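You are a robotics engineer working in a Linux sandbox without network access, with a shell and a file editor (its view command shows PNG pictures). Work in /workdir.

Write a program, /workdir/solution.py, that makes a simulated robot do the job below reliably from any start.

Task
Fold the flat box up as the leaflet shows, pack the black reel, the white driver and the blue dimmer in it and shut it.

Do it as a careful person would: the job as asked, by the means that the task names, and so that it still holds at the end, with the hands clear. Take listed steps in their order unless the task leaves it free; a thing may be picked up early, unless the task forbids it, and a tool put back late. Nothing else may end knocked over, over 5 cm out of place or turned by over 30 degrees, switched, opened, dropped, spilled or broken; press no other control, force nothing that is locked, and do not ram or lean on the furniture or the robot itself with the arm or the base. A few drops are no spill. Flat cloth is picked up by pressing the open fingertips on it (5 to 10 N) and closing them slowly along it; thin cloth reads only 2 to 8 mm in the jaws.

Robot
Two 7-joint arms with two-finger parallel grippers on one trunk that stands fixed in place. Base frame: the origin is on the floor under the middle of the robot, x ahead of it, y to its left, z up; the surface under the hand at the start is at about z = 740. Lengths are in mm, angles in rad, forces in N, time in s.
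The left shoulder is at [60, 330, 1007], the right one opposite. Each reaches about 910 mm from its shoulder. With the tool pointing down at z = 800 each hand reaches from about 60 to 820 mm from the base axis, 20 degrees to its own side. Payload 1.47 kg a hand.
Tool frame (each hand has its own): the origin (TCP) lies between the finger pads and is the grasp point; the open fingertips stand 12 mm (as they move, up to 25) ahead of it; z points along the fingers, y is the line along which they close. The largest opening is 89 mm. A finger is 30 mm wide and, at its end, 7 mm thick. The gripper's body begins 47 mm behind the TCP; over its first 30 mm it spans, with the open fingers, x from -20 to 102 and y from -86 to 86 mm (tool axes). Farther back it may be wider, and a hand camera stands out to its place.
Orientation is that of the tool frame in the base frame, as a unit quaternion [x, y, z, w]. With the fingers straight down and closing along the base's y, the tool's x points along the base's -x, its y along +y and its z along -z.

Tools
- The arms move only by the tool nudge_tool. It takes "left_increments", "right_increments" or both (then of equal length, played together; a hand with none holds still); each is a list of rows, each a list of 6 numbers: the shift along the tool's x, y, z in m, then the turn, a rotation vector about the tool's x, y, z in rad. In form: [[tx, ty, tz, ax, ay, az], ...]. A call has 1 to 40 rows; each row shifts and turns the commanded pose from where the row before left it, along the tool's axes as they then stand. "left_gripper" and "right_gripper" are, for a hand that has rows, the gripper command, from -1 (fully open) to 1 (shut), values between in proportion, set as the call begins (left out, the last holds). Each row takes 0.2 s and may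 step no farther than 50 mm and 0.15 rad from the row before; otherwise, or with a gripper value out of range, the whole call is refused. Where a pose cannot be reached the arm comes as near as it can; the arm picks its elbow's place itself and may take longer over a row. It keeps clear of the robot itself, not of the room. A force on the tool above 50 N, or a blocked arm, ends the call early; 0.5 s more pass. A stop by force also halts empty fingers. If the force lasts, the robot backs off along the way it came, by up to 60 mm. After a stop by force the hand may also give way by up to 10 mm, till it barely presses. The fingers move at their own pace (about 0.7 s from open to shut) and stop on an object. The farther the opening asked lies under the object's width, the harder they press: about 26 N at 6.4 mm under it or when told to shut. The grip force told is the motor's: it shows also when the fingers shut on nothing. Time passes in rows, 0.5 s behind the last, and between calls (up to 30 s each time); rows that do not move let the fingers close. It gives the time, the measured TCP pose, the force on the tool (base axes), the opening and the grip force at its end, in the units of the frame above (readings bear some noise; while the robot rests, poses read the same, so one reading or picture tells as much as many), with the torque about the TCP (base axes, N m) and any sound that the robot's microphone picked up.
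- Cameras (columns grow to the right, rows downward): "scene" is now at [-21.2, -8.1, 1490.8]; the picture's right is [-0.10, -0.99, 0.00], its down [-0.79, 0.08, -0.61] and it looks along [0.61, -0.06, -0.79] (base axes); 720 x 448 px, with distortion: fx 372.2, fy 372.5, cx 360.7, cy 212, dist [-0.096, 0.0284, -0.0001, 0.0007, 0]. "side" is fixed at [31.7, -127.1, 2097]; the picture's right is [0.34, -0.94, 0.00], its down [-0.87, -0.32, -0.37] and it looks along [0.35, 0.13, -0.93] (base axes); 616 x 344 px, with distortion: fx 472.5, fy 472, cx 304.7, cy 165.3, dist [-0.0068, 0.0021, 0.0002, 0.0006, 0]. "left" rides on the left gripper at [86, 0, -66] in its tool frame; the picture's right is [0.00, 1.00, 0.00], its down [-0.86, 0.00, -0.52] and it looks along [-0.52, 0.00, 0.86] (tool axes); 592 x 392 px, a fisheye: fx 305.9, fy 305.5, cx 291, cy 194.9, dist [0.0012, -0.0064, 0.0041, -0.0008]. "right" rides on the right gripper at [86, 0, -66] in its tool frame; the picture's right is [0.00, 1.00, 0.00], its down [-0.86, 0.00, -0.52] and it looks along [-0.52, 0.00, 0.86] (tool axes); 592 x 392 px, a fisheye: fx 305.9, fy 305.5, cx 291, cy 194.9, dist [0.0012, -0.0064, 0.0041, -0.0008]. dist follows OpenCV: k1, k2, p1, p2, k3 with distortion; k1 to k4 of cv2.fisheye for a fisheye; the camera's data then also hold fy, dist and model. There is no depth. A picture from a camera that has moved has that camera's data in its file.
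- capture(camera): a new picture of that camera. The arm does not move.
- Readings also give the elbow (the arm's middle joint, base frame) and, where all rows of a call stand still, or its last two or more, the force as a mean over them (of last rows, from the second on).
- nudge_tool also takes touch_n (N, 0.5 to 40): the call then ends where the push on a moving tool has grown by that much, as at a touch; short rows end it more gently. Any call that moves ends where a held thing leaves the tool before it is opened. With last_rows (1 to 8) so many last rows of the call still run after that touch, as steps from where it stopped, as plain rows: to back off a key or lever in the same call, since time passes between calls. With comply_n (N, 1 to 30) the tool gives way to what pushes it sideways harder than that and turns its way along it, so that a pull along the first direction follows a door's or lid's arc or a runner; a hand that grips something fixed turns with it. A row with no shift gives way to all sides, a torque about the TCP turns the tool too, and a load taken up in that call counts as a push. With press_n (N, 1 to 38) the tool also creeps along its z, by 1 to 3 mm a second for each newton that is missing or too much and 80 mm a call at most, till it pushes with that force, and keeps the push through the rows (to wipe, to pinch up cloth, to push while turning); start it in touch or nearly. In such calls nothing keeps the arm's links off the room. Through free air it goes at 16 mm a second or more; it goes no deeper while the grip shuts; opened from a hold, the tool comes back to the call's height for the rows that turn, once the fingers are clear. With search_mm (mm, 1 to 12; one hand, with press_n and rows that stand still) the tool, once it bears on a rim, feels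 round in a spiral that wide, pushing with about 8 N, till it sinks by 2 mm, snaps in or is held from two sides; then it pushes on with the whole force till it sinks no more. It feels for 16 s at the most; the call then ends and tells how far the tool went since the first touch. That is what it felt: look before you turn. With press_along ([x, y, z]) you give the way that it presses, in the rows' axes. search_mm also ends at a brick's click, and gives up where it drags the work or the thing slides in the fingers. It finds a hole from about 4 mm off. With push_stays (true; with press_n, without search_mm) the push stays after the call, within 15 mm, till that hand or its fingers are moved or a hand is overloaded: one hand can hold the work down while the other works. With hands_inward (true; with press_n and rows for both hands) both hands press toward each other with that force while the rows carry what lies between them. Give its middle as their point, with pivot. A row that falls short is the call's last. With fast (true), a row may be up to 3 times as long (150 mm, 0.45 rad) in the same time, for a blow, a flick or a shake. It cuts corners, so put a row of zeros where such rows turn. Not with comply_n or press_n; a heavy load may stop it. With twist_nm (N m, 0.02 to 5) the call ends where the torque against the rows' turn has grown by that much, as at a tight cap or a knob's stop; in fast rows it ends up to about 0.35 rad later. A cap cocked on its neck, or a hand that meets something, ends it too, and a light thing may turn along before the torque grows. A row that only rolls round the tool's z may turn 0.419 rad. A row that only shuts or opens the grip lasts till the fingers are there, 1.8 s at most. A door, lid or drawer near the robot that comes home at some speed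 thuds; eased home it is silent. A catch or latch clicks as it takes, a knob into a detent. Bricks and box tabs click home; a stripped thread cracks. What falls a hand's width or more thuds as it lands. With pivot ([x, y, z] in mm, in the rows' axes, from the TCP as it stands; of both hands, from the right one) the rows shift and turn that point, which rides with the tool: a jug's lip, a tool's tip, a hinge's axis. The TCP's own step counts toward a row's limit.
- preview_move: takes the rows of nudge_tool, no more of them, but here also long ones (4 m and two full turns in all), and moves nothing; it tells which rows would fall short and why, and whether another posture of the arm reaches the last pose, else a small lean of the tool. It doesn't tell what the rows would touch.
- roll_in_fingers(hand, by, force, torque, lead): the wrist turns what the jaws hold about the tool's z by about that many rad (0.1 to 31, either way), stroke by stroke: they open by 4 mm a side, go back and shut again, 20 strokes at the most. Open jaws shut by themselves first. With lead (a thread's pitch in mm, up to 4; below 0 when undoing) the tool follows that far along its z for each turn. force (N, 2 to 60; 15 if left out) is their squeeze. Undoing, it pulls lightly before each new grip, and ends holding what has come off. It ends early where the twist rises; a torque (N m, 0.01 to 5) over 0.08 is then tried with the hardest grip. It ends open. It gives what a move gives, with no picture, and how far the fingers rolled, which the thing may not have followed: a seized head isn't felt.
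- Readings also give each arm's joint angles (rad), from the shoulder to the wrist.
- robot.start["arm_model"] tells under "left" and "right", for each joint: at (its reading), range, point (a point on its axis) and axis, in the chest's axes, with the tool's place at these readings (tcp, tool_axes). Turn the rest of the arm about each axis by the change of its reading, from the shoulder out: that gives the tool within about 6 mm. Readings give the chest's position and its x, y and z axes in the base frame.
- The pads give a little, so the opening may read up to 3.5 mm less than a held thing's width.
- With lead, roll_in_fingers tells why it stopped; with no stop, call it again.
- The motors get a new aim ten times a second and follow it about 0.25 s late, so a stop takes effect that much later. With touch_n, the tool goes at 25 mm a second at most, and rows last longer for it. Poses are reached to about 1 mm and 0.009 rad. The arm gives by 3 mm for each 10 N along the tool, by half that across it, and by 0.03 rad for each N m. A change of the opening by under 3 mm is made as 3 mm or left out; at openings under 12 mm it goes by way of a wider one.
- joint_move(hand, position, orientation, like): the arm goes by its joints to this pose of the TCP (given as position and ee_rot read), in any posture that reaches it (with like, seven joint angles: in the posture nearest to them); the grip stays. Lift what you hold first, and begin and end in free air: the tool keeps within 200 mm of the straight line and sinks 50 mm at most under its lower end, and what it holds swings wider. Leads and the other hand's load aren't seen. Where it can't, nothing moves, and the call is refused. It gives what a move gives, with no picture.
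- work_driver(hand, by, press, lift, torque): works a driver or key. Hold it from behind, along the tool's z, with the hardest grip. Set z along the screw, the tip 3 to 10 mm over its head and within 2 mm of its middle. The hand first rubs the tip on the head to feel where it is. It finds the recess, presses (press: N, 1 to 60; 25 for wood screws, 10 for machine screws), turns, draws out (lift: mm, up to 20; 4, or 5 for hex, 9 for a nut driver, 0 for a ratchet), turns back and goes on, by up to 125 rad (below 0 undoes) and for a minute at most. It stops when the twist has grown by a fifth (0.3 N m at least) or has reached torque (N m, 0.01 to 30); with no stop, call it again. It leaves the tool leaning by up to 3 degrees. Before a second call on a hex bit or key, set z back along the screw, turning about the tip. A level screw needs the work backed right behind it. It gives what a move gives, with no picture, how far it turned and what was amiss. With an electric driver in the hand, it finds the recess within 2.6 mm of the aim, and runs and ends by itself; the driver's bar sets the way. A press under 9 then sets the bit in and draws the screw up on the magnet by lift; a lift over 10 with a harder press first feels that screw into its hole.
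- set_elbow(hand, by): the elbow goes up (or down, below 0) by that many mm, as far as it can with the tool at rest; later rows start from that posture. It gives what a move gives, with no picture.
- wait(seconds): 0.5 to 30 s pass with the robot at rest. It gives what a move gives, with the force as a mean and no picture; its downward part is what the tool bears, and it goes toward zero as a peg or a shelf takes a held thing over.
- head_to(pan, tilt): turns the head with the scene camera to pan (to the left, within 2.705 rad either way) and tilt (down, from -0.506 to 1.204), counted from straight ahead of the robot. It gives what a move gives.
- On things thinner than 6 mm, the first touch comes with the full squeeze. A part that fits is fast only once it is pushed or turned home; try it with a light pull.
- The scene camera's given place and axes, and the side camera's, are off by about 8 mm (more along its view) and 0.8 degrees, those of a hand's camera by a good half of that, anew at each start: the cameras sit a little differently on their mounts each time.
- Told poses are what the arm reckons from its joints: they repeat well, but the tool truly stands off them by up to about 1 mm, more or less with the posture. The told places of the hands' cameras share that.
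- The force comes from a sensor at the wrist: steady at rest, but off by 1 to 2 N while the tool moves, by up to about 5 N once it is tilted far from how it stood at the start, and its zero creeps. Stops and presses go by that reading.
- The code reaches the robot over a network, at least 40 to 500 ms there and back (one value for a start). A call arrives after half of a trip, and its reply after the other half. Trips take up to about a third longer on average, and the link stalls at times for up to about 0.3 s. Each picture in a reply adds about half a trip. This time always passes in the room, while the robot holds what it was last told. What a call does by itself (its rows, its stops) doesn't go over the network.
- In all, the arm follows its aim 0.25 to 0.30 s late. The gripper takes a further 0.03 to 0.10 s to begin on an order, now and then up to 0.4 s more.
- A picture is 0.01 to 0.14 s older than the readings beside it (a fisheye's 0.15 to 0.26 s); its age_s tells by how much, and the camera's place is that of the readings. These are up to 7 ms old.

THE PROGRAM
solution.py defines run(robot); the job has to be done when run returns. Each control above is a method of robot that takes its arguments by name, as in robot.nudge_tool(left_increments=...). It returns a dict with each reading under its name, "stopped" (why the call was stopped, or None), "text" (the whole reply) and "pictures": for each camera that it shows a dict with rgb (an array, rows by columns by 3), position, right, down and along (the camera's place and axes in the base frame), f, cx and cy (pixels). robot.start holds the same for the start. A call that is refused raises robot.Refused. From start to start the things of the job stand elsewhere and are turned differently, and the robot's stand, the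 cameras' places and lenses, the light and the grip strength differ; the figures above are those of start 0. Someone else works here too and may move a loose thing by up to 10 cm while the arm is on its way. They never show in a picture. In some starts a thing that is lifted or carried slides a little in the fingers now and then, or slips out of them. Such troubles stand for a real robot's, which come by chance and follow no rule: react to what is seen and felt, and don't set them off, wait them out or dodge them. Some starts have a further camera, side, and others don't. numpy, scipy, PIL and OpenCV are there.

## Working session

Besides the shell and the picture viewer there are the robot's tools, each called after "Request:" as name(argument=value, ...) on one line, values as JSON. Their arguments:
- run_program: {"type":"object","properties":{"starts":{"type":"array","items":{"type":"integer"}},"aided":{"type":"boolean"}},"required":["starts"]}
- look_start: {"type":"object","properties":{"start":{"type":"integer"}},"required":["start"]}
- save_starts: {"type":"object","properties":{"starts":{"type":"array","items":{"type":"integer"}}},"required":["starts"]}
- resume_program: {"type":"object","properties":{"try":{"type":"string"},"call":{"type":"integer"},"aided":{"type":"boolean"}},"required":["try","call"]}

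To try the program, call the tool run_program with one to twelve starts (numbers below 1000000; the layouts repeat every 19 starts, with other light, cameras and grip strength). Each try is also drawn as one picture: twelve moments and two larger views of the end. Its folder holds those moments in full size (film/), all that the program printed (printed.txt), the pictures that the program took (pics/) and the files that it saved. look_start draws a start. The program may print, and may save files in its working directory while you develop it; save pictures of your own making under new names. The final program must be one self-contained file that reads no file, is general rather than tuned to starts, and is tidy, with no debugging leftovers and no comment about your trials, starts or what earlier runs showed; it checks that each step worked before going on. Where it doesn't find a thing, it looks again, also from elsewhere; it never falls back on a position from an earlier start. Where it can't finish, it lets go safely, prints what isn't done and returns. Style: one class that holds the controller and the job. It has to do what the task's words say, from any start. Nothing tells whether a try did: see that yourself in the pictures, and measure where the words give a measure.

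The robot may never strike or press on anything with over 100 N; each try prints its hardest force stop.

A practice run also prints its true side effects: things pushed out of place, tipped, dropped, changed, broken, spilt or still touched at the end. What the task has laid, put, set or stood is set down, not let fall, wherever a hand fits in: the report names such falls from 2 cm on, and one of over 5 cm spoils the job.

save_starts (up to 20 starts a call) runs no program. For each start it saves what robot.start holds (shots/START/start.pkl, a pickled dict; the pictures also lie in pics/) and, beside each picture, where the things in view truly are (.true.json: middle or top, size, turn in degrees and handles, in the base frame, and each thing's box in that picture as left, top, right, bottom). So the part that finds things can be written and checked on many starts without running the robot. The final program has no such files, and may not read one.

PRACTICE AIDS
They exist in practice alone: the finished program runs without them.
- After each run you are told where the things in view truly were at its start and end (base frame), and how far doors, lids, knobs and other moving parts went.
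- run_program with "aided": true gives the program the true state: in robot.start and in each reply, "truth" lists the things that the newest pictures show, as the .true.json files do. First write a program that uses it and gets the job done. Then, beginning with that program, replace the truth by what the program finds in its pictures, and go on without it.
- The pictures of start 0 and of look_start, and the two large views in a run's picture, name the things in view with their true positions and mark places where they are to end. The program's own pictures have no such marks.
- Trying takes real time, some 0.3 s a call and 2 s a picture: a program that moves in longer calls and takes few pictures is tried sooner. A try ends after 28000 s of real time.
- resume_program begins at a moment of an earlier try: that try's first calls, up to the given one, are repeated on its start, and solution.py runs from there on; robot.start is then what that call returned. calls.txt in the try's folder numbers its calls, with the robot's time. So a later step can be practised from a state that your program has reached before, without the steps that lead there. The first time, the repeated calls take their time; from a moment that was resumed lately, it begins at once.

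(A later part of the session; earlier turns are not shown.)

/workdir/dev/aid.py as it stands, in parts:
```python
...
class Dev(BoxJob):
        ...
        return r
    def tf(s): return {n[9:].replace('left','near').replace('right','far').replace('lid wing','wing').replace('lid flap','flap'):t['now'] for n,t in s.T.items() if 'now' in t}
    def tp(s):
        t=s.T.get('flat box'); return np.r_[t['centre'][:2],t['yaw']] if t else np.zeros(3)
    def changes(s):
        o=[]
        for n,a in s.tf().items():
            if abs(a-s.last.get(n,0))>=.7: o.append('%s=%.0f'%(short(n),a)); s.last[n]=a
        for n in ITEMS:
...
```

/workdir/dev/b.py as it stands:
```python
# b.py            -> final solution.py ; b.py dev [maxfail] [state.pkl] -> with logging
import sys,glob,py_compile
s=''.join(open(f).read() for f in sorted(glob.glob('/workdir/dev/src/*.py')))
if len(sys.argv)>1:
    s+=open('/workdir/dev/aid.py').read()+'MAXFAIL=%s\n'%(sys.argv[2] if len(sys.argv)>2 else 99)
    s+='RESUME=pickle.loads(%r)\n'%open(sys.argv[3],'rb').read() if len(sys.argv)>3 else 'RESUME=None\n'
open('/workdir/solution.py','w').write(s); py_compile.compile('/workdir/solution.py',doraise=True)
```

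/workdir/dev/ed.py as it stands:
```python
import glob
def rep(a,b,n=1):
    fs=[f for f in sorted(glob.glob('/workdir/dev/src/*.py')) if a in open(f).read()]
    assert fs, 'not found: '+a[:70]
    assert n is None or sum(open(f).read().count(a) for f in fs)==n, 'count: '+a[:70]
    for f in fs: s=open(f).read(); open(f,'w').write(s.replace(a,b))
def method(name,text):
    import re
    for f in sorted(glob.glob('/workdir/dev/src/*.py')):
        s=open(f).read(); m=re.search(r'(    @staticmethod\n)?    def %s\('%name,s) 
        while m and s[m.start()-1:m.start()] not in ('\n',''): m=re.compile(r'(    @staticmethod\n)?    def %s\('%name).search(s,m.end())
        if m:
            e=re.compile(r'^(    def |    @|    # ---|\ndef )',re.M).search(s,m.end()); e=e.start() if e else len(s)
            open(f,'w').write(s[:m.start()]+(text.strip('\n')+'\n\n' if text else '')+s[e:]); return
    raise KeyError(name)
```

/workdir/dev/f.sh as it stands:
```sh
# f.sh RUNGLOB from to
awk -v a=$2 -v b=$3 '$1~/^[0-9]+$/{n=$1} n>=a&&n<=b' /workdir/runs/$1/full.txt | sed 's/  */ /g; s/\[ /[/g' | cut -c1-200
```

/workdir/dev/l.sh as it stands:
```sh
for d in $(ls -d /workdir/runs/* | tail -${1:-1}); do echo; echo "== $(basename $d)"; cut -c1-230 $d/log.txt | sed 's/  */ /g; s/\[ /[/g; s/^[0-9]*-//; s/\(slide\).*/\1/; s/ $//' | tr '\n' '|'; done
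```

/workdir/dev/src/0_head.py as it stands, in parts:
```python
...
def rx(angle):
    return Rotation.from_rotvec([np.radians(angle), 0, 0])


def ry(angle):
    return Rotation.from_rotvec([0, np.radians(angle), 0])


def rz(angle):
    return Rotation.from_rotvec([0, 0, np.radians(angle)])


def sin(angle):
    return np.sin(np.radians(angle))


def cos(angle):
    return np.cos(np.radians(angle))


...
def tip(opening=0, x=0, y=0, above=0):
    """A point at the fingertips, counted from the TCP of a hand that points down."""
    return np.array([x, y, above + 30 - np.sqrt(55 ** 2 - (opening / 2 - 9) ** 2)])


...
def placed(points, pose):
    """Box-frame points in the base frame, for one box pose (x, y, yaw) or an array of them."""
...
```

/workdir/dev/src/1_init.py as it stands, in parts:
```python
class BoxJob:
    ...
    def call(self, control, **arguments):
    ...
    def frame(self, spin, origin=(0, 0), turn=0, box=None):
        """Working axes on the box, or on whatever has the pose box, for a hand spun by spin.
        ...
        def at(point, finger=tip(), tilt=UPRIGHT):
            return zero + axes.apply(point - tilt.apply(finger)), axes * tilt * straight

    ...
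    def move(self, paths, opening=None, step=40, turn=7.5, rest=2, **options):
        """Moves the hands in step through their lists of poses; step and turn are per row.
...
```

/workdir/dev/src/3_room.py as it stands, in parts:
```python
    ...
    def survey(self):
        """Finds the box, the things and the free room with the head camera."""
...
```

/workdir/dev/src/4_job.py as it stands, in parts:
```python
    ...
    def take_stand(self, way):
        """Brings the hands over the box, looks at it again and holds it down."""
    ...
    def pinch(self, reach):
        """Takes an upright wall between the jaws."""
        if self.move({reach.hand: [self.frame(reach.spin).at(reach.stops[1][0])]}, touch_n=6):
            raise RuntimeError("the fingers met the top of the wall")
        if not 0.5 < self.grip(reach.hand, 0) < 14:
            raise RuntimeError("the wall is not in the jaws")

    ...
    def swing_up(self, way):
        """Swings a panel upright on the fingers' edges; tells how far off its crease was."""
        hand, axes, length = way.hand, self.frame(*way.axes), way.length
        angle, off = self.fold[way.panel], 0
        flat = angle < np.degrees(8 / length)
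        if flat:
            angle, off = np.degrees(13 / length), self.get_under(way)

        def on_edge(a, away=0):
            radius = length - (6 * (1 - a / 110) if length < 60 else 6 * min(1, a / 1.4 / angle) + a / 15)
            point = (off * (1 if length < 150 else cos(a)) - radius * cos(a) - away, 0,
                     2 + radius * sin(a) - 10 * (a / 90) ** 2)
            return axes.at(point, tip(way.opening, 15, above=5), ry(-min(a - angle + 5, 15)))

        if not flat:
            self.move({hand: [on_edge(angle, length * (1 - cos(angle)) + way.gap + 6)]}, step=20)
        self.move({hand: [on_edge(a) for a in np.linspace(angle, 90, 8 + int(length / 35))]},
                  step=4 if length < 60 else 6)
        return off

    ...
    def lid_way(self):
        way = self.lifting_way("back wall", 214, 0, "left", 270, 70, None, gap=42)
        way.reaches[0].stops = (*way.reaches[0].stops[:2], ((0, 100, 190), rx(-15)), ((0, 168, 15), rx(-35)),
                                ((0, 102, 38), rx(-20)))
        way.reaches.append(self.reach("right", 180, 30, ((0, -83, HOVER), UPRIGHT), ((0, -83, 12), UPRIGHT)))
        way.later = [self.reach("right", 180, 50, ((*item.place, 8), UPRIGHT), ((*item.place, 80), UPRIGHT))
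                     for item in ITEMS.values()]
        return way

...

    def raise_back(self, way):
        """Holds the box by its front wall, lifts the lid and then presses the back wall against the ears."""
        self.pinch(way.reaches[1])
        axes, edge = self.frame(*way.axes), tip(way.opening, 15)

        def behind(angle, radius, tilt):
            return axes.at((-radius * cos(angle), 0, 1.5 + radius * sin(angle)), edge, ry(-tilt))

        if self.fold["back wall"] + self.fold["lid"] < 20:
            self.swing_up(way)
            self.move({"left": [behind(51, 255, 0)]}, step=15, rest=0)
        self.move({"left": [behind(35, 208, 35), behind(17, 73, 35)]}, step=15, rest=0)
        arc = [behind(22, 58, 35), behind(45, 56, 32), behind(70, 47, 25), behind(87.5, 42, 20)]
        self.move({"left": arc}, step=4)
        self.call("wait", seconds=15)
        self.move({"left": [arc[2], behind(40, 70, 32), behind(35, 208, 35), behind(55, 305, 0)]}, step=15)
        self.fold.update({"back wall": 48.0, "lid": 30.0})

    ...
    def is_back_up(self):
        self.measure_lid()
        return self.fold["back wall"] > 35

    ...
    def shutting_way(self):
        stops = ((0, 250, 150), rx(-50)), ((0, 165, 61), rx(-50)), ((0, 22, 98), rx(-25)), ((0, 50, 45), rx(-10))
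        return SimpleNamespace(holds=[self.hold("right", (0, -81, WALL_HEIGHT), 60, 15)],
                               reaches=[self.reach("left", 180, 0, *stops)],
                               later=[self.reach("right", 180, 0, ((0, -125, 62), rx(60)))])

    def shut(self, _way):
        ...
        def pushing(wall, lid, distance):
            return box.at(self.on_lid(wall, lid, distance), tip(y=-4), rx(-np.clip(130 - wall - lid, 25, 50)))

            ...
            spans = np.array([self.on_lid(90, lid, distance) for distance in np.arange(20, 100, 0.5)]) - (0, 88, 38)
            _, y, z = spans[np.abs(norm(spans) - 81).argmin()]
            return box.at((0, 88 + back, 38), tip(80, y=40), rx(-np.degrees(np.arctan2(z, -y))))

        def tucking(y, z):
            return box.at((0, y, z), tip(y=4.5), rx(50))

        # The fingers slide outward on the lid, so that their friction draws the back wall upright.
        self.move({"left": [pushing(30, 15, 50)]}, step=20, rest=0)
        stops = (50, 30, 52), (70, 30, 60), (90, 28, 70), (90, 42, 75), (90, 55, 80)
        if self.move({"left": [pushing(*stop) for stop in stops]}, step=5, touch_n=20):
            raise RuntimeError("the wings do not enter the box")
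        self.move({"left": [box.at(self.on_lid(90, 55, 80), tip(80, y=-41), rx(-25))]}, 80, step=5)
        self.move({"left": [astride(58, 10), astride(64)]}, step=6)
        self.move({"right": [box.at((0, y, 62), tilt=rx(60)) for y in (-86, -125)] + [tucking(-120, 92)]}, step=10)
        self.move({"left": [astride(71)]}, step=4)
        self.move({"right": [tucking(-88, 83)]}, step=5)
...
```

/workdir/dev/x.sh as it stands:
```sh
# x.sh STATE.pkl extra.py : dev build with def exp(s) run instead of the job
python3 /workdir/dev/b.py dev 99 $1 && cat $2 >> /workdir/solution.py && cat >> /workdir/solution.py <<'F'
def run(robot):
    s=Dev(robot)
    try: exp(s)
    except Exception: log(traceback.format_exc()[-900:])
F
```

```bash
cd /workdir; sh dev/f.sh 036_start0 347 363 | grep -v "^ J\|TRACK\|rise"| sed 's/R\[[^]]*\] F\[[^]]*\] w[0-9.]*//';  sh dev/f.sh 036_start1 364 372 | grep -v "^ J\|TRACK\|rise"; grep -h TRACK runs/036_start[01]/full.txt | sed 's/  */ /g; s/\[ /[/g; s/TRACK//' | tr '\n' ';' | cut -c1-1700
```

```text
347 pinch L[-0.1 357. 108.4] F[-0.4 -0.4 -0. ] w70.0  
348 pinch L[-0.1 357. 108.4] F[-0.4 -0.4 -0. ] w70.0  IW=93 [449. 108. -5.]
349 get_under L[0.6 360.9 4.6] F[-0.2 0.2 0.2] w70.0  
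350 get_under L[1.6 359.5 0.5] F[0.2 -0.1 -2.3] w70.0  
351 get_under L[1.2 317.6 0.9] F[-0.6 -5.5 -0.3] w70.0  F=91 [449. 106. -5.]
352 get_under L[1.2 316.5 1.7] F[-0.6 -6.4 -0. ] w70.0  [448. 105. -5.]
353 get_under L[1.5 315.7 1.5] F[-0.9 -7.1 -0.5] w70.0  [448. 104. -5.]
354 get_under L[2.1 315.3 5.5] F[-1. -6.2 -0.3] w70.0  L=3 F=89 [449. 104. -5.]
355 get_under L[-2.1 315.4 6.1] F[0.6 -6.9 -0.7] w70.0  L=4
356 swing_up L[-0.2 179.1 174.1] F[-0.7 -0.4 0.3] w70.0  L=44 F=51 [449. 108. -5.]
357 swing_up L[0.1 98.9 185.1] F[-0.9 -0.5 0.2] w70.0  L=53
358 raise_back L[-0.1 263. 199.1] F[0.2 0.2 -0.1] w70.0  L=20
359 raise_back L[0.6 169.8 14.9] F[-1.9 -3.3 -3.4] w70.4  L=4 F=106 [449. 106. -5.]
360 raise_back L[-0.1 102.1 39. ] F[-0.9 0. -0.3] w70.0  BW=4 L=11 [449. 108. -5.]
361 raise_back L[-0.2 102. 38.9] F[-1. 0.2 -0.4] w70.0  
362 raise_back  F=54
364 get_under L[2.4 358.7 -0.1] F[0.5 1.3 -3.2] w69.8 R[0. -82.3 12.1] F[0.5 0.3 -0.4] w9.4 
365 get_under L[1.4 316.6 0.9] F[-0. -4.2 -1.4] w69.8 R[0.2 -83.8 12. ] F[0.3 3.7 -0.7] w9.4 F=91 [458. 147. 18.]
366 get_under L[1.9 315. 0.6] F[-0.5 -6.1 -1.9] w69.8 R[0.8 -85.3 11.9] F[0.6 5.4 -1.1] w9.4 [459. 145. 18.]
367 get_under L[1.3 313.6 1.2] F[-1.1 -7.1 -0.3] w69.8 R[0.5 -86.4 12. ] F[0.7 6.6 -1.4] w9.4 [459. 144. 18.]
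368 get_under L[1.9 313.1 4.9] F[-1.6 -6.1 -0.4] w69.8 R[0.6 -86.9 11.9] F[1. 7.2 -1.4] w9.8 L=3 F=88 [460. 144. 18.]
369 get_under L[-2.5 313.1 5. ] F[0.5 -7.7 -0.5] w69.8 R[1.7 -87.9 11.7] F[-0.3 8.2 -1.2] w9.8 L=4 [461. 143. 18.]
370 swing_up L[0.4 178.3 174.2] F[0.8 0.1 0.2] w69.4 R[-0.1 -82.8 11.9] F[-0.4 0.8 -0.6] w9.4 L=47 F=51 [458. 148. 18.]
371 swing_up L[0.7 99. 185.4] F[1.1 0.1 0.2] w69.4 R[-0. -82.7 11.9] F[0.2 0.8 -0.8] w9.4 L=56
372 raise_back L[0.2 262.5 199.2] F[-0.2 0.2 -0.1] w69.4 R[0.1 -82.5 11.8] F[-0.2 0.2 -0.2] w9.4 L=22
30  [1. 0.2 -0.2] [1.4 0.1 -0.3];60  [0.2 -0. 0.5] [0.4 1.4 0.5];94  [0.8 0.3 0.1] [0.7 -0.5 -0. ];114  [0.9 0.5 0.2] [0.7 -0.4 0.2];134  [1.3 0.6 0.2] [1.4 -0.1 -0. ];145  [0.8 -0.8 0.2] [0.3 -1.5 0.1];168  [0.5 0.2 0.1] [-0.5 0. -0. ];192  [0.5 0.2 0. ] [-0.3 -0.7 0. ];246  [0.5 0.3 0.1] [-0.9 0.5 -0.3];275  [1.2 0.4 -0.3] [-0.2 1.8 -0.5];286  [1.4 0.6 0.2] [0.2 -0. -0.1];317  [1.5 1.5 -0.1] [0.2 1.5 -0.3];346  [1.7 0.6 -0.2] [0.9 -0.6 -0.2];374  [1.5 1.4 -0.5] [0.8 0.2 -0. ];397  [1.3 1.1 -0.2] [0.7 0.2 -0. ];29  [-0.1 -0.5 -0. ] [-0.4 -0.2 -0.1];62  [-0.2 0.4 0.4] [0.3 1. 0.6];94  [0.8 0.3 0.1] [0.5 -0.1 -0.2];115  [0.5 0.1 0.3] [-0.1 -0.6 0.2];136  [0.1 0.3 0.2] [-0.3 0.4 -0.4];147  [-0.1 -0.9 0.6] [-0.7 -0.8 0.5];170  [0.1 -0.8 0.6] [-0.7 -0.6 0.4];191  [-0.8 -0.7 0.5] [-0.8 1.3 0.1];202  [-0.2 0. 0.4] [-0.8 -0.9 0.2];257  [0.3 -0.1 0.3] [-1.7 0.3 -0.3];289  [0.3 -0. 0.7] [-1.3 1.6 0.1];300  [1.1 -0.2 -0. ] [1.1 0.5 -0.2];331  [0.3 -0.2 0.7] [-0.5 1. 0.3];360  [1.1 -0.2 0.6] [-0.4 -1.3 0. ];388  [0.4 0.2 0.4] [-0.1 -0.5 0.1];410  [0.7 0.1 0.8] [-0.1 -0. 0.6];
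```

```bash
cd /workdir/dev && cat > p.py <<'E'
from ed import *
rep('''((0, 100, 190), rx(-15)), ((0, 168, 15), rx(-35)),
                                ((0, 102, 38), rx(-20)))''','''((0, 100, 190), rx(-15)), ((0, 65, 195), rx(-15)))''')
method('raise_back','''
    def raise_back(self, way):
        """Holds the box by its front wall and swings the back wall up with the lid."""
        self.pinch(way.reaches[1])
        self.swing_up(way)
        axes, edge = self.frame(*way.axes), tip(way.opening, 15)
        self.move({"left": [axes.at((36, 0, 197), edge, ry(-15))]}, step=5)
        self.call("wait", seconds=15)
        self.move({"left": [axes.at((x, 0, z), edge, ry(-15)) for x, z in ((0, 200), (-160, 200), (-170, 250))]}, step=15)
        self.fold.update({"back wall": 33.0, "lid": 25.0})
''')
rep('return self.fold["back wall"] > 35','return self.fold["back wall"] + self.fold["lid"] > 40')
rep('''stops = ((0, 250, 150), rx(-50)), ((0, 165, 61), rx(-50)),''','''stops = ((0, 300, 190), rx(-50)), ((0, 260, 75), rx(-50)),''')
rep('''[pushing(30, 15, 50)]}, step=20''','''[pushing(20, 5, 140), pushing(30, 15, 50)]}, step=15''')
rep('''        angle, off = self.fold[way.panel], 0
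''','''        angle, off = self.fold[way.panel] + (0.77 * self.fold["lid"] if way.panel == "back wall" else 0), 0
''')
E
python3 p.py && python3 b.py dev 2 ../runs/036_start0/state_340.pkl
```

```text
(no output)
```

Request:
resume_program(try="036_start0", call=340, aided=true)

```text
start 0: the program ran to its end; ended at 1189 s after 138 calls; force stops 0; side effects: none; picture: runs/037_start0/film.png
truly, at the start (base frame, mm): flat box middle [503.0, 103.0, 741.0], turned 34.0 degrees; black reel middle [529.0, -162.0, 748.0], turned -102.0 degrees; flat box inside top [503.0, 105.0, 743.0], turned 34.0 degrees; white driver middle [731.0, -273.0, 749.0], turned 161.0 degrees; blue dimmer middle [632.0, -182.0, 749.0], turned -84.0 degrees; flat box back wall middle [442.0, 196.0, 741.0], turned to -0.0 degrees (shut 90.0, open 0.0); flat box left back ear middle [354.0, 136.0, 741.0], turned to 0.0 degrees (shut 90.0, open 0.0); flat box left side middle [415.0, 44.0, 741.0], turned to 0.0 degrees (shut 90.0, open 0.0); flat box right back ear middle [530.0, 254.0, 741.0], turned to 0.0 degrees (shut 90.0, open 0.0); flat box right side middle [592.0, 162.0, 741.0], turned to -0.0 degrees (shut 90.0, open 0.0); flat box lid middle [383.0, 284.0, 741.0], turned to -0.0 degrees (shut 90.0, open 0.0); flat box left lid wing middle [301.0, 233.0, 741.0], turned to 0.0 degrees (shut 90.0, open 0.0); flat box front wall middle [565.0, 11.0, 741.0], turned to -0.0 degrees (shut 90.0, open 0.0); flat box left front ear middle [478.0, -49.0, 741.0], turned to -0.0 degrees (shut 90.0, open 0.0); flat box right lid wing middle [461.0, 340.0, 741.0], turned to 0.0 degrees (shut 90.0, open 0.0); flat box wall top middle [581.0, -12.0, 741.0], turned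 to -0.0 degrees (shut 90.0, open 0.0)
truly, at the end (base frame, mm): flat box middle [444.0, 55.0, 741.0], turned -5.0 degrees; black reel middle [414.0, 88.0, 751.0], turned -106.0 degrees; flat box inside top [444.0, 56.0, 743.0], turned -5.0 degrees; white driver middle [442.0, 22.0, 752.0], turned 175.0 degrees; blue dimmer middle [481.0, 85.0, 752.0], turned -5.0 degrees; flat box wall top middle [437.0, -29.0, 791.0], turned to 87.7 degrees (shut 90.0, open 0.0); flat box inner wall middle [437.0, -25.0, 767.0], turned to 91.5 degrees (shut 90.0, open 0.0); flat box front wall middle [436.0, -32.0, 766.0], turned to 89.4 degrees (shut 90.0, open 0.0); flat box right front ear middle [488.0, -33.0, 765.0], turned to 89.6 degrees (shut 90.0, open 0.0); flat box left front ear middle [385.0, -24.0, 766.0], turned to 89.6 degrees (shut 90.0, open 0.0); flat box right side middle [524.0, 48.0, 766.0], turned to 91.5 degrees (shut 90.0, open 0.0); flat box left side middle [363.0, 62.0, 766.0], turned to 90.9 degrees (shut 90.0, open 0.0); flat box right back ear middle [504.0, 132.0, 765.0], turned to 91.9 degrees (shut 90.0, open 0.0); flat box left back ear middle [397.0, 141.0, 766.0], turned to 93.0 degrees (shut 90.0, open 0.0); flat box right lid wing middle [532.0, 204.0, 847.0], turned to 95.6 degrees (shut 90.0, open 0.0); flat box left lid wing middle [382.0, 217.0, 846.0], turned to 92.6 degrees (shut 90.0, open 0.0)
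truly, parts that move: flat box back wall turns from 90 (shut) to 0 (open) degrees: -0 at the start, -0.8 to 64.5 on the way, 26.7 at the end; flat box left back ear turns from 90 (shut) to 0 (open) degrees: 0 at the start, -69.9 to 162.8 on the way, 93 at the end; flat box left side turns from 90 (shut) to 0 (open) degrees: 0 at the start, 0 to 158.1 on the way, 90.9 at the end; flat box right back ear turns from 90 (shut) to 0 (open) degrees: 0 at the start, -76.8 to 161.9 on the way, 91.9 at the end; flat box right side turns from 90 (shut) to 0 (open) degrees: -0 at the start, -0 to 160.3 on the way, 91.5 at the end; flat box lid turns from 90 (shut) to 0 (open) degrees: -0 at the start, -0 to 64.3 on the way, 33.2 at the end; flat box left lid wing turns from 90 (shut) to 0 (open) degrees: 0 at the start, 0 to 160.6 on the way, 92.6 at the end; flat box front wall turns from 90 (shut) to 0 (open) degrees: -0 at the start, -0 to 90.7 on the way, 89.4 at the end
While trying to shut the lid: the wings do not enter the box
While trying to shut the lid: the wings do not enter the box
While trying to shut the lid: the box is no longer where it was
```

```bash
cd /workdir && sh dev/l.sh 1; grep -E "^[0-9]+ (shut|insist|raise_back)" runs/037*/full.txt | sed 's/  */ /g; s/\[ /[/g' | cut -c1-170
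```

```text
== 037_start0
26 wall FW87/89 WT85/88 IW95/92 BW15/17 L35/31 F44/51 NS90/91 NFE95/90 NBE89/93 NWg90/93 FS92/92 FFE92/90 FBE89/92 FWg94/96|46 reel|66 driver|86 dimmer|PRINT While trying to shut the lid: the wings do not enter the box|105 lid FAILED BW48/62 L25/33 F48/51|PRINT While trying to shut the lid: the wings do not enter the box|127 lid FAILED BW35/60 L26/33 F56/51|PRINT While trying to shut the lid: the box is no longer where it was|138 lid FAILED BW31/27 F64/51|end 1188.8 elbow -363.9 67|18 raise_back L[0.8 65. 193.3] F[-0.1 -0.9 -0.4] w70.0 R[-0.1 -83.2 11.6] F[0.1 0.2 -1.1] w9.2 L=64 FW=90
19 raise_back L[0.8 65.1 193.4] F[-0.5 -1.1 -0.3] w70.0 R[0. -83.3 11.5] F[-0.3 0.4 -0.9] w9.2 
20 raise_back R[-0. -83.2 11.5] F[-0.3 -0. -1. ] w9.2 BW=18
97 shut L[-0.4 167.3 58.2] F[0.2 -0.5 0.2] w0.0 R[-0. -80.8 55.5] F[1.3 0.9 -12.6] w0.0 L=46 BW=22
98 shut L[3.4 60.2 113.8] F[1.3 -2.5 0.4] w0.0 R[1.9 -85.5 56.6] F[0.9 2.4 -4.1] w0.0 L=61 BW=64 FBE=95 FW=90 reel[423 134 753]/-107 iver[449 68 753]/174 mmer[490 130 754
120 shut L[0.1 168.3 57.5] F[0.2 0. 0.2] w0.0 R[0.4 -80.9 44.5] F[-2. -1.3 -12.4] w0.0 
121 shut L[3.7 32.7 105.2] F[1. -1.5 -1.5] w0.0 R[0.6 -82.7 44.9] F[1.1 1.4 -2.4] w0.0 L=63 reel[417 92 751]/-107 iver[443 25 752]/174 mmer[483 88 752]/-6 [446. 58. -6.]
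```

```bash
cd /workdir && python3 - <<'E'
s=open('dev/aid.py').read()
s=s.replace("    def tf(s): return {","""    def tf(s):
        d=s.tf0(); l=s.T.get('flat box lid')
        if l:
            p=rz(-s.tp()[2]).apply(np.subtract(l['pivot'],placed((0,86.5,1.5),s.tp()))); a=np.degrees(np.arctan2(p[2],p[1]))
            if abs(a-d.get('back wall',0))>4: d['back wall']=a
        return d
    def tf0(s): return {""")
open('dev/aid.py','w').write(s)
E
cat > dev/x1.py <<'E'
def exp(self):
    way=self.lid_way(); self.survey(); self.take_stand(way); self.pinch(way.reaches[1]); self.swing_up(way)
    axes, edge = self.frame(*way.axes), tip(way.opening, 15)
    def behind(angle, radius, tilt):
        return axes.at((-radius * cos(angle), 0, 1.5 + radius * sin(angle)), edge, ry(-tilt))
    for x,z,t in ((-25,170,10),(-45,130,10),(-55,90,10),(-55,55,10),(-55,32,15)):
        self.move({"left":[axes.at((x,0,z),edge,ry(-t))]},step=6,rest=1)
    for a in ((35,56,15),(45,54,15),(55,50,15),(65,46,15),(75,43,15),(82,42,15),(87.5,42,15)):
        self.move({"left":[behind(*a)]},step=4,rest=2)
    self.call("wait", seconds=15)
    self.move({"left":[behind(60,46,15),behind(35,70,20),behind(45,208,20),behind(55,305,0)]},step=10)
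    self.call("wait", seconds=3)
E
sh dev/x.sh runs/036_start0/state_340.pkl dev/x1.py
```

```text
(no output)
```

Request:
resume_program(try="036_start0", call=340, aided=true)

```text
start 0: the program ran to its end; ended at 911 s after 33 calls; force stops 1, the hardest at 52 N; side effects: kit box front is still touched; kit box inner is still touched; kit box lid is still touched; kit box flap is still touched; picture: runs/038_start0/film.png
truly, at the start (base frame, mm): flat box middle [503.0, 103.0, 741.0], turned 34.0 degrees; black reel middle [529.0, -162.0, 748.0], turned -102.0 degrees; flat box inside top [503.0, 105.0, 743.0], turned 34.0 degrees; white driver middle [731.0, -273.0, 749.0], turned 161.0 degrees; blue dimmer middle [632.0, -182.0, 749.0], turned -84.0 degrees; flat box back wall middle [442.0, 196.0, 741.0], turned to -0.0 degrees (shut 90.0, open 0.0); flat box left back ear middle [354.0, 136.0, 741.0], turned to 0.0 degrees (shut 90.0, open 0.0); flat box left side middle [415.0, 44.0, 741.0], turned to 0.0 degrees (shut 90.0, open 0.0); flat box right back ear middle [530.0, 254.0, 741.0], turned to 0.0 degrees (shut 90.0, open 0.0); flat box right side middle [592.0, 162.0, 741.0], turned to -0.0 degrees (shut 90.0, open 0.0); flat box lid middle [383.0, 284.0, 741.0], turned to -0.0 degrees (shut 90.0, open 0.0); flat box left lid wing middle [301.0, 233.0, 741.0], turned to 0.0 degrees (shut 90.0, open 0.0); flat box front wall middle [565.0, 11.0, 741.0], turned to -0.0 degrees (shut 90.0, open 0.0); flat box left front ear middle [478.0, -49.0, 741.0], turned to -0.0 degrees (shut 90.0, open 0.0); flat box right lid wing middle [461.0, 340.0, 741.0], turned to 0.0 degrees (shut 90.0, open 0.0); flat box wall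 top middle [581.0, -12.0, 741.0], turned to -0.0 degrees (shut 90.0, open 0.0)
truly, at the end (base frame, mm): flat box middle [452.0, 158.0, 812.0], turned -5.0 degrees; black reel middle [529.0, -162.0, 748.0], turned -102.0 degrees; flat box inside top [452.0, 159.0, 814.0], turned -5.0 degrees; white driver middle [731.0, -273.0, 749.0], turned 161.0 degrees; blue dimmer middle [632.0, -182.0, 749.0], turned -84.0 degrees; flat box inner wall middle [445.0, 75.0, 804.0], turned to 93.0 degrees (shut 90.0, open 0.0); flat box front wall middle [444.0, 70.0, 801.0], turned to 90.4 degrees (shut 90.0, open 0.0); flat box wall top middle [443.0, 64.0, 825.0], turned to 87.6 degrees (shut 90.0, open 0.0); flat box lid middle [463.0, 305.0, 949.0], turned to 40.4 degrees (shut 90.0, open 0.0); flat box left front ear middle [393.0, 77.0, 801.0], turned to 89.9 degrees (shut 90.0, open 0.0); flat box lid flap middle [463.0, 321.0, 1008.0], turned to 172.0 degrees (shut 90.0, open 0.0); flat box back wall middle [460.0, 259.0, 859.0], turned to 8.7 degrees (shut 90.0, open 0.0); flat box right lid wing middle [536.0, 281.0, 959.0], turned to 95.6 degrees (shut 90.0, open 0.0); flat box left lid wing middle [385.0, 295.0, 956.0], turned to 92.8 degrees (shut 90.0, open 0.0); flat box right side middle [531.0, 142.0, 836.0], turned to 91.5 degrees (shut 90.0, open 0.0); flat box left side middle [370.0, 156.0, 833.0], turned to 90.9 degrees (shut 90.0, open 0.0)
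truly, parts that move: flat box back wall turns from 90 (shut) to 0 (open) degrees: -0 at the start, -0 to 42.2 on the way, 8.7 at the end; flat box left back ear turns from 90 (shut) to 0 (open) degrees: 0 at the start, 0 to 92.9 on the way, 92.7 at the end; flat box left side turns from 90 (shut) to 0 (open) degrees: 0 at the start, 0 to 90.9 on the way, 90.9 at the end; flat box right back ear turns from 90 (shut) to 0 (open) degrees: 0 at the start, 0 to 91.9 on the way, 91.8 at the end; flat box right side turns from 90 (shut) to 0 (open) degrees: -0 at the start, -0 to 91.5 on the way, 91.5 at the end; flat box lid turns from 90 (shut) to 0 (open) degrees: -0 at the start, -0 to 85.8 on the way, 40.4 at the end; flat box left lid wing turns from 90 (shut) to 0 (open) degrees: 0 at the start, 0 to 92.8 on the way, 92.8 at the end; flat box front wall turns from 90 (shut) to 0 (open) degrees: -0 at the start, -0 to 90.6 on the way, 90.4 at the end
```

```bash
cd /workdir && sh dev/f.sh '038*' 16 100
```

```text
16 swing_up L[-0.3 179.3 174.4] F[-1. -0.6 0.4] w70.0 R[-0.5 -83.7 11.8] F[0. 0.8 0.1] w9.2 F=51 L=45 BW=36 [449. 107. -5.]
17 swing_up L[-0.5 100.3 185.7] F[-0.7 -0.7 -0.1] w70.0 R[-0.4 -83.4 11.7] F[0. 0.6 -0.1] w9.2 L=55 BW=52 [450. 107. -5.]
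18 exp L[0.4 126.7 168.2] F[-0.4 -0.4 -0. ] w70.0 R[-0.3 -83.3 11.6] F[0.4 0.5 -0.1] w9.2 L=54 BW=42 FW=90
19 exp L[0.3 145.8 127.1] F[-0.5 -0.2 -0.4] w70.0 R[-0.4 -83.5 11.6] F[0. 0.7 0.2] w9.2 L=49 BW=39
20 exp L[1.2 156.7 87.5] F[-0.3 -0.5 -2. ] w70.0 R[-0.3 -83.6 11.7] F[0.2 0.7 -0.1] w9.2 F=75 L=60 BW=24
21 exp L[3.8 156.7 57.5] F[3.4 -1.4 -16.2] w70.0 R[-0.5 -83.8 12. ] F[0.1 1.1 -0.1] w9.5 F=112 L=86 BW=0 [450. 106. -5.]
22 exp L[3.5 157.1 32.7] F[1.2 -2.4 -13.4] w70.0 R[-0.5 -83.9 11.9] F[0.1 1.7 0.1] w9.2 F=172 L=82 [449. 106. -5.]
23 exp L[3.5 152.9 32.7] F[-0.7 -9.5 -7.3] w70.0 R[0.1 -87. 11. ] F[0.6 6.7 -0.5] w9.2 L=82 FW=90 [450. 103. -5.]
24 exp L[3.2 148.6 37.5] F[-2. -14.6 -3. ] w70.0 R[1. -90.7 11.2] F[1.8 14.2 -6.6] w9.5 L=78 BW=5 [450. 99. -5.]
25 exp L[3.9 143.7 41.5] F[0.2 -22.4 -4.5] w70.4 R[2.8 -94.5 11. ] F[0.7 19.1 -4.4] w9.5 L=74 BW=10 [450. 95. -5.]
26 exp L[4.5 139.6 43.7] F[-0.5 -30.3 -6.9] w70.7 R[3.6 -97.8 11. ] F[0.4 25.2 -8.6] w9.5 L=73 BW=12 [451. 92. -5.]
27 exp L[5.2 135. 44.9] F[-0.2 -37.9 -9.6] w71.2 R[4.5 -101. 10.9] F[0.7 31.6 -10.9] w10.0 BW=13 [452. 89. -4.]
28 exp L[5.7 132.6 46. ] F[0.5 -42.2 -11.2] w71.2 R[5.1 -103.2 10.8] F[1.1 34.3 -9.4] w10.0 L=72 BW=14 [452. 86. -4.]
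29 exp L[6.1 131.1 46. ] F[1.8 -45.1 -12.3] w71.6 R[5.6 -104.6 10.8] F[1. 37. -10.2] w10.0 [452. 85. -4.]
30 exp L[6.7 129.5 46.5] F[0.2 -42.7 -12.5] w72.1 R[6.1 -106.2 10.7] F[1.1 39.4 -11. ] w10.0 L=71 BW=15 [453. 83. -4.]
 ! 31 ['stopped in row 9 (left hand): the held thing left the tool; the commanded pose is now the measured one']
31 exp L[0.7 166. 48.8] F[-1. 2.1 0.5] w68.9 R[-0.9 -78.9 13.6] F[0.5 -2.3 -0.2] w9.2 L=59 BW=24 [449. 112. -5.]
32 exp L[0.8 165.8 48.6] F[-1.6 3.4 1.2] w68.9 R[0. -82.2 12.4] F[1. -3.2 -0.9] w9.2 L=56 [449. 108. -5.]
 ! 33 ['stopped in row 18 (right hand): the force on the tool passed its limit at 52 N (the readings are from after the stop); the commanded pose is now the m']
33 exp L[-4.6 226.9 156.2] F[-1.5 14.4 8.7] w68.9 R[-1.5 -33.7 49.1] F[1.7 -14.8 -8.9] w18.9 L=40 BW=75 [452. 159. -5.]
Traceback (most recent call last):
 File "solution.py", line 1425, in run
 try: exp(s)
 ~~~^^^
 File "solution.py", line 1421, in exp
 self.move({"left":[behind(60,46,15),behind(35,70,20),behind(45,208,20),behind(55,305,0)]},step=10)
 ~~~~~~~~~^^^^^^^^^^^^^^^^^^^^^^^^^^^^^^^^^^^^^^^^^^^^^^^^^^^^^^^^^^^^^^^^^^^^^^^^^^^^^^^^^^^^^^^^^
 File "solution.py", line 253, in move
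 return self.move({hand: path[leg:] for hand, path in paths.items()}, opening, step, turn, rest)
 ~~~~~~~~~^^^^^^^^^^^^^^^^^^^^^^^^^^^^^^^^^^^^^^^^^^^^^^^^^^^^^^^^^^^^^^^^^^^^^^^^^^^^^^^
 File "solution.py", line 256, in move
 raise RuntimeError(reply["stopped"] or "a pose is out of reach")
RuntimeError: stopped in row 18 (right hand): the force on the tool passed its limit at 52 N (the readings are from after the stop); the commanded pose is now the measured one
```

```bash
cd /workdir && wc -l dev/src/*.py && ls runs | tail -8
```

```text
  144 dev/src/0_head.py
  191 dev/src/1_init.py
  157 dev/src/2_see.py
  262 dev/src/3_room.py
  570 dev/src/4_job.py
 1324 total
034_start3
034_start8
035_start8
036_start0
036_start1
036_start8
037_start0
038_start0
```

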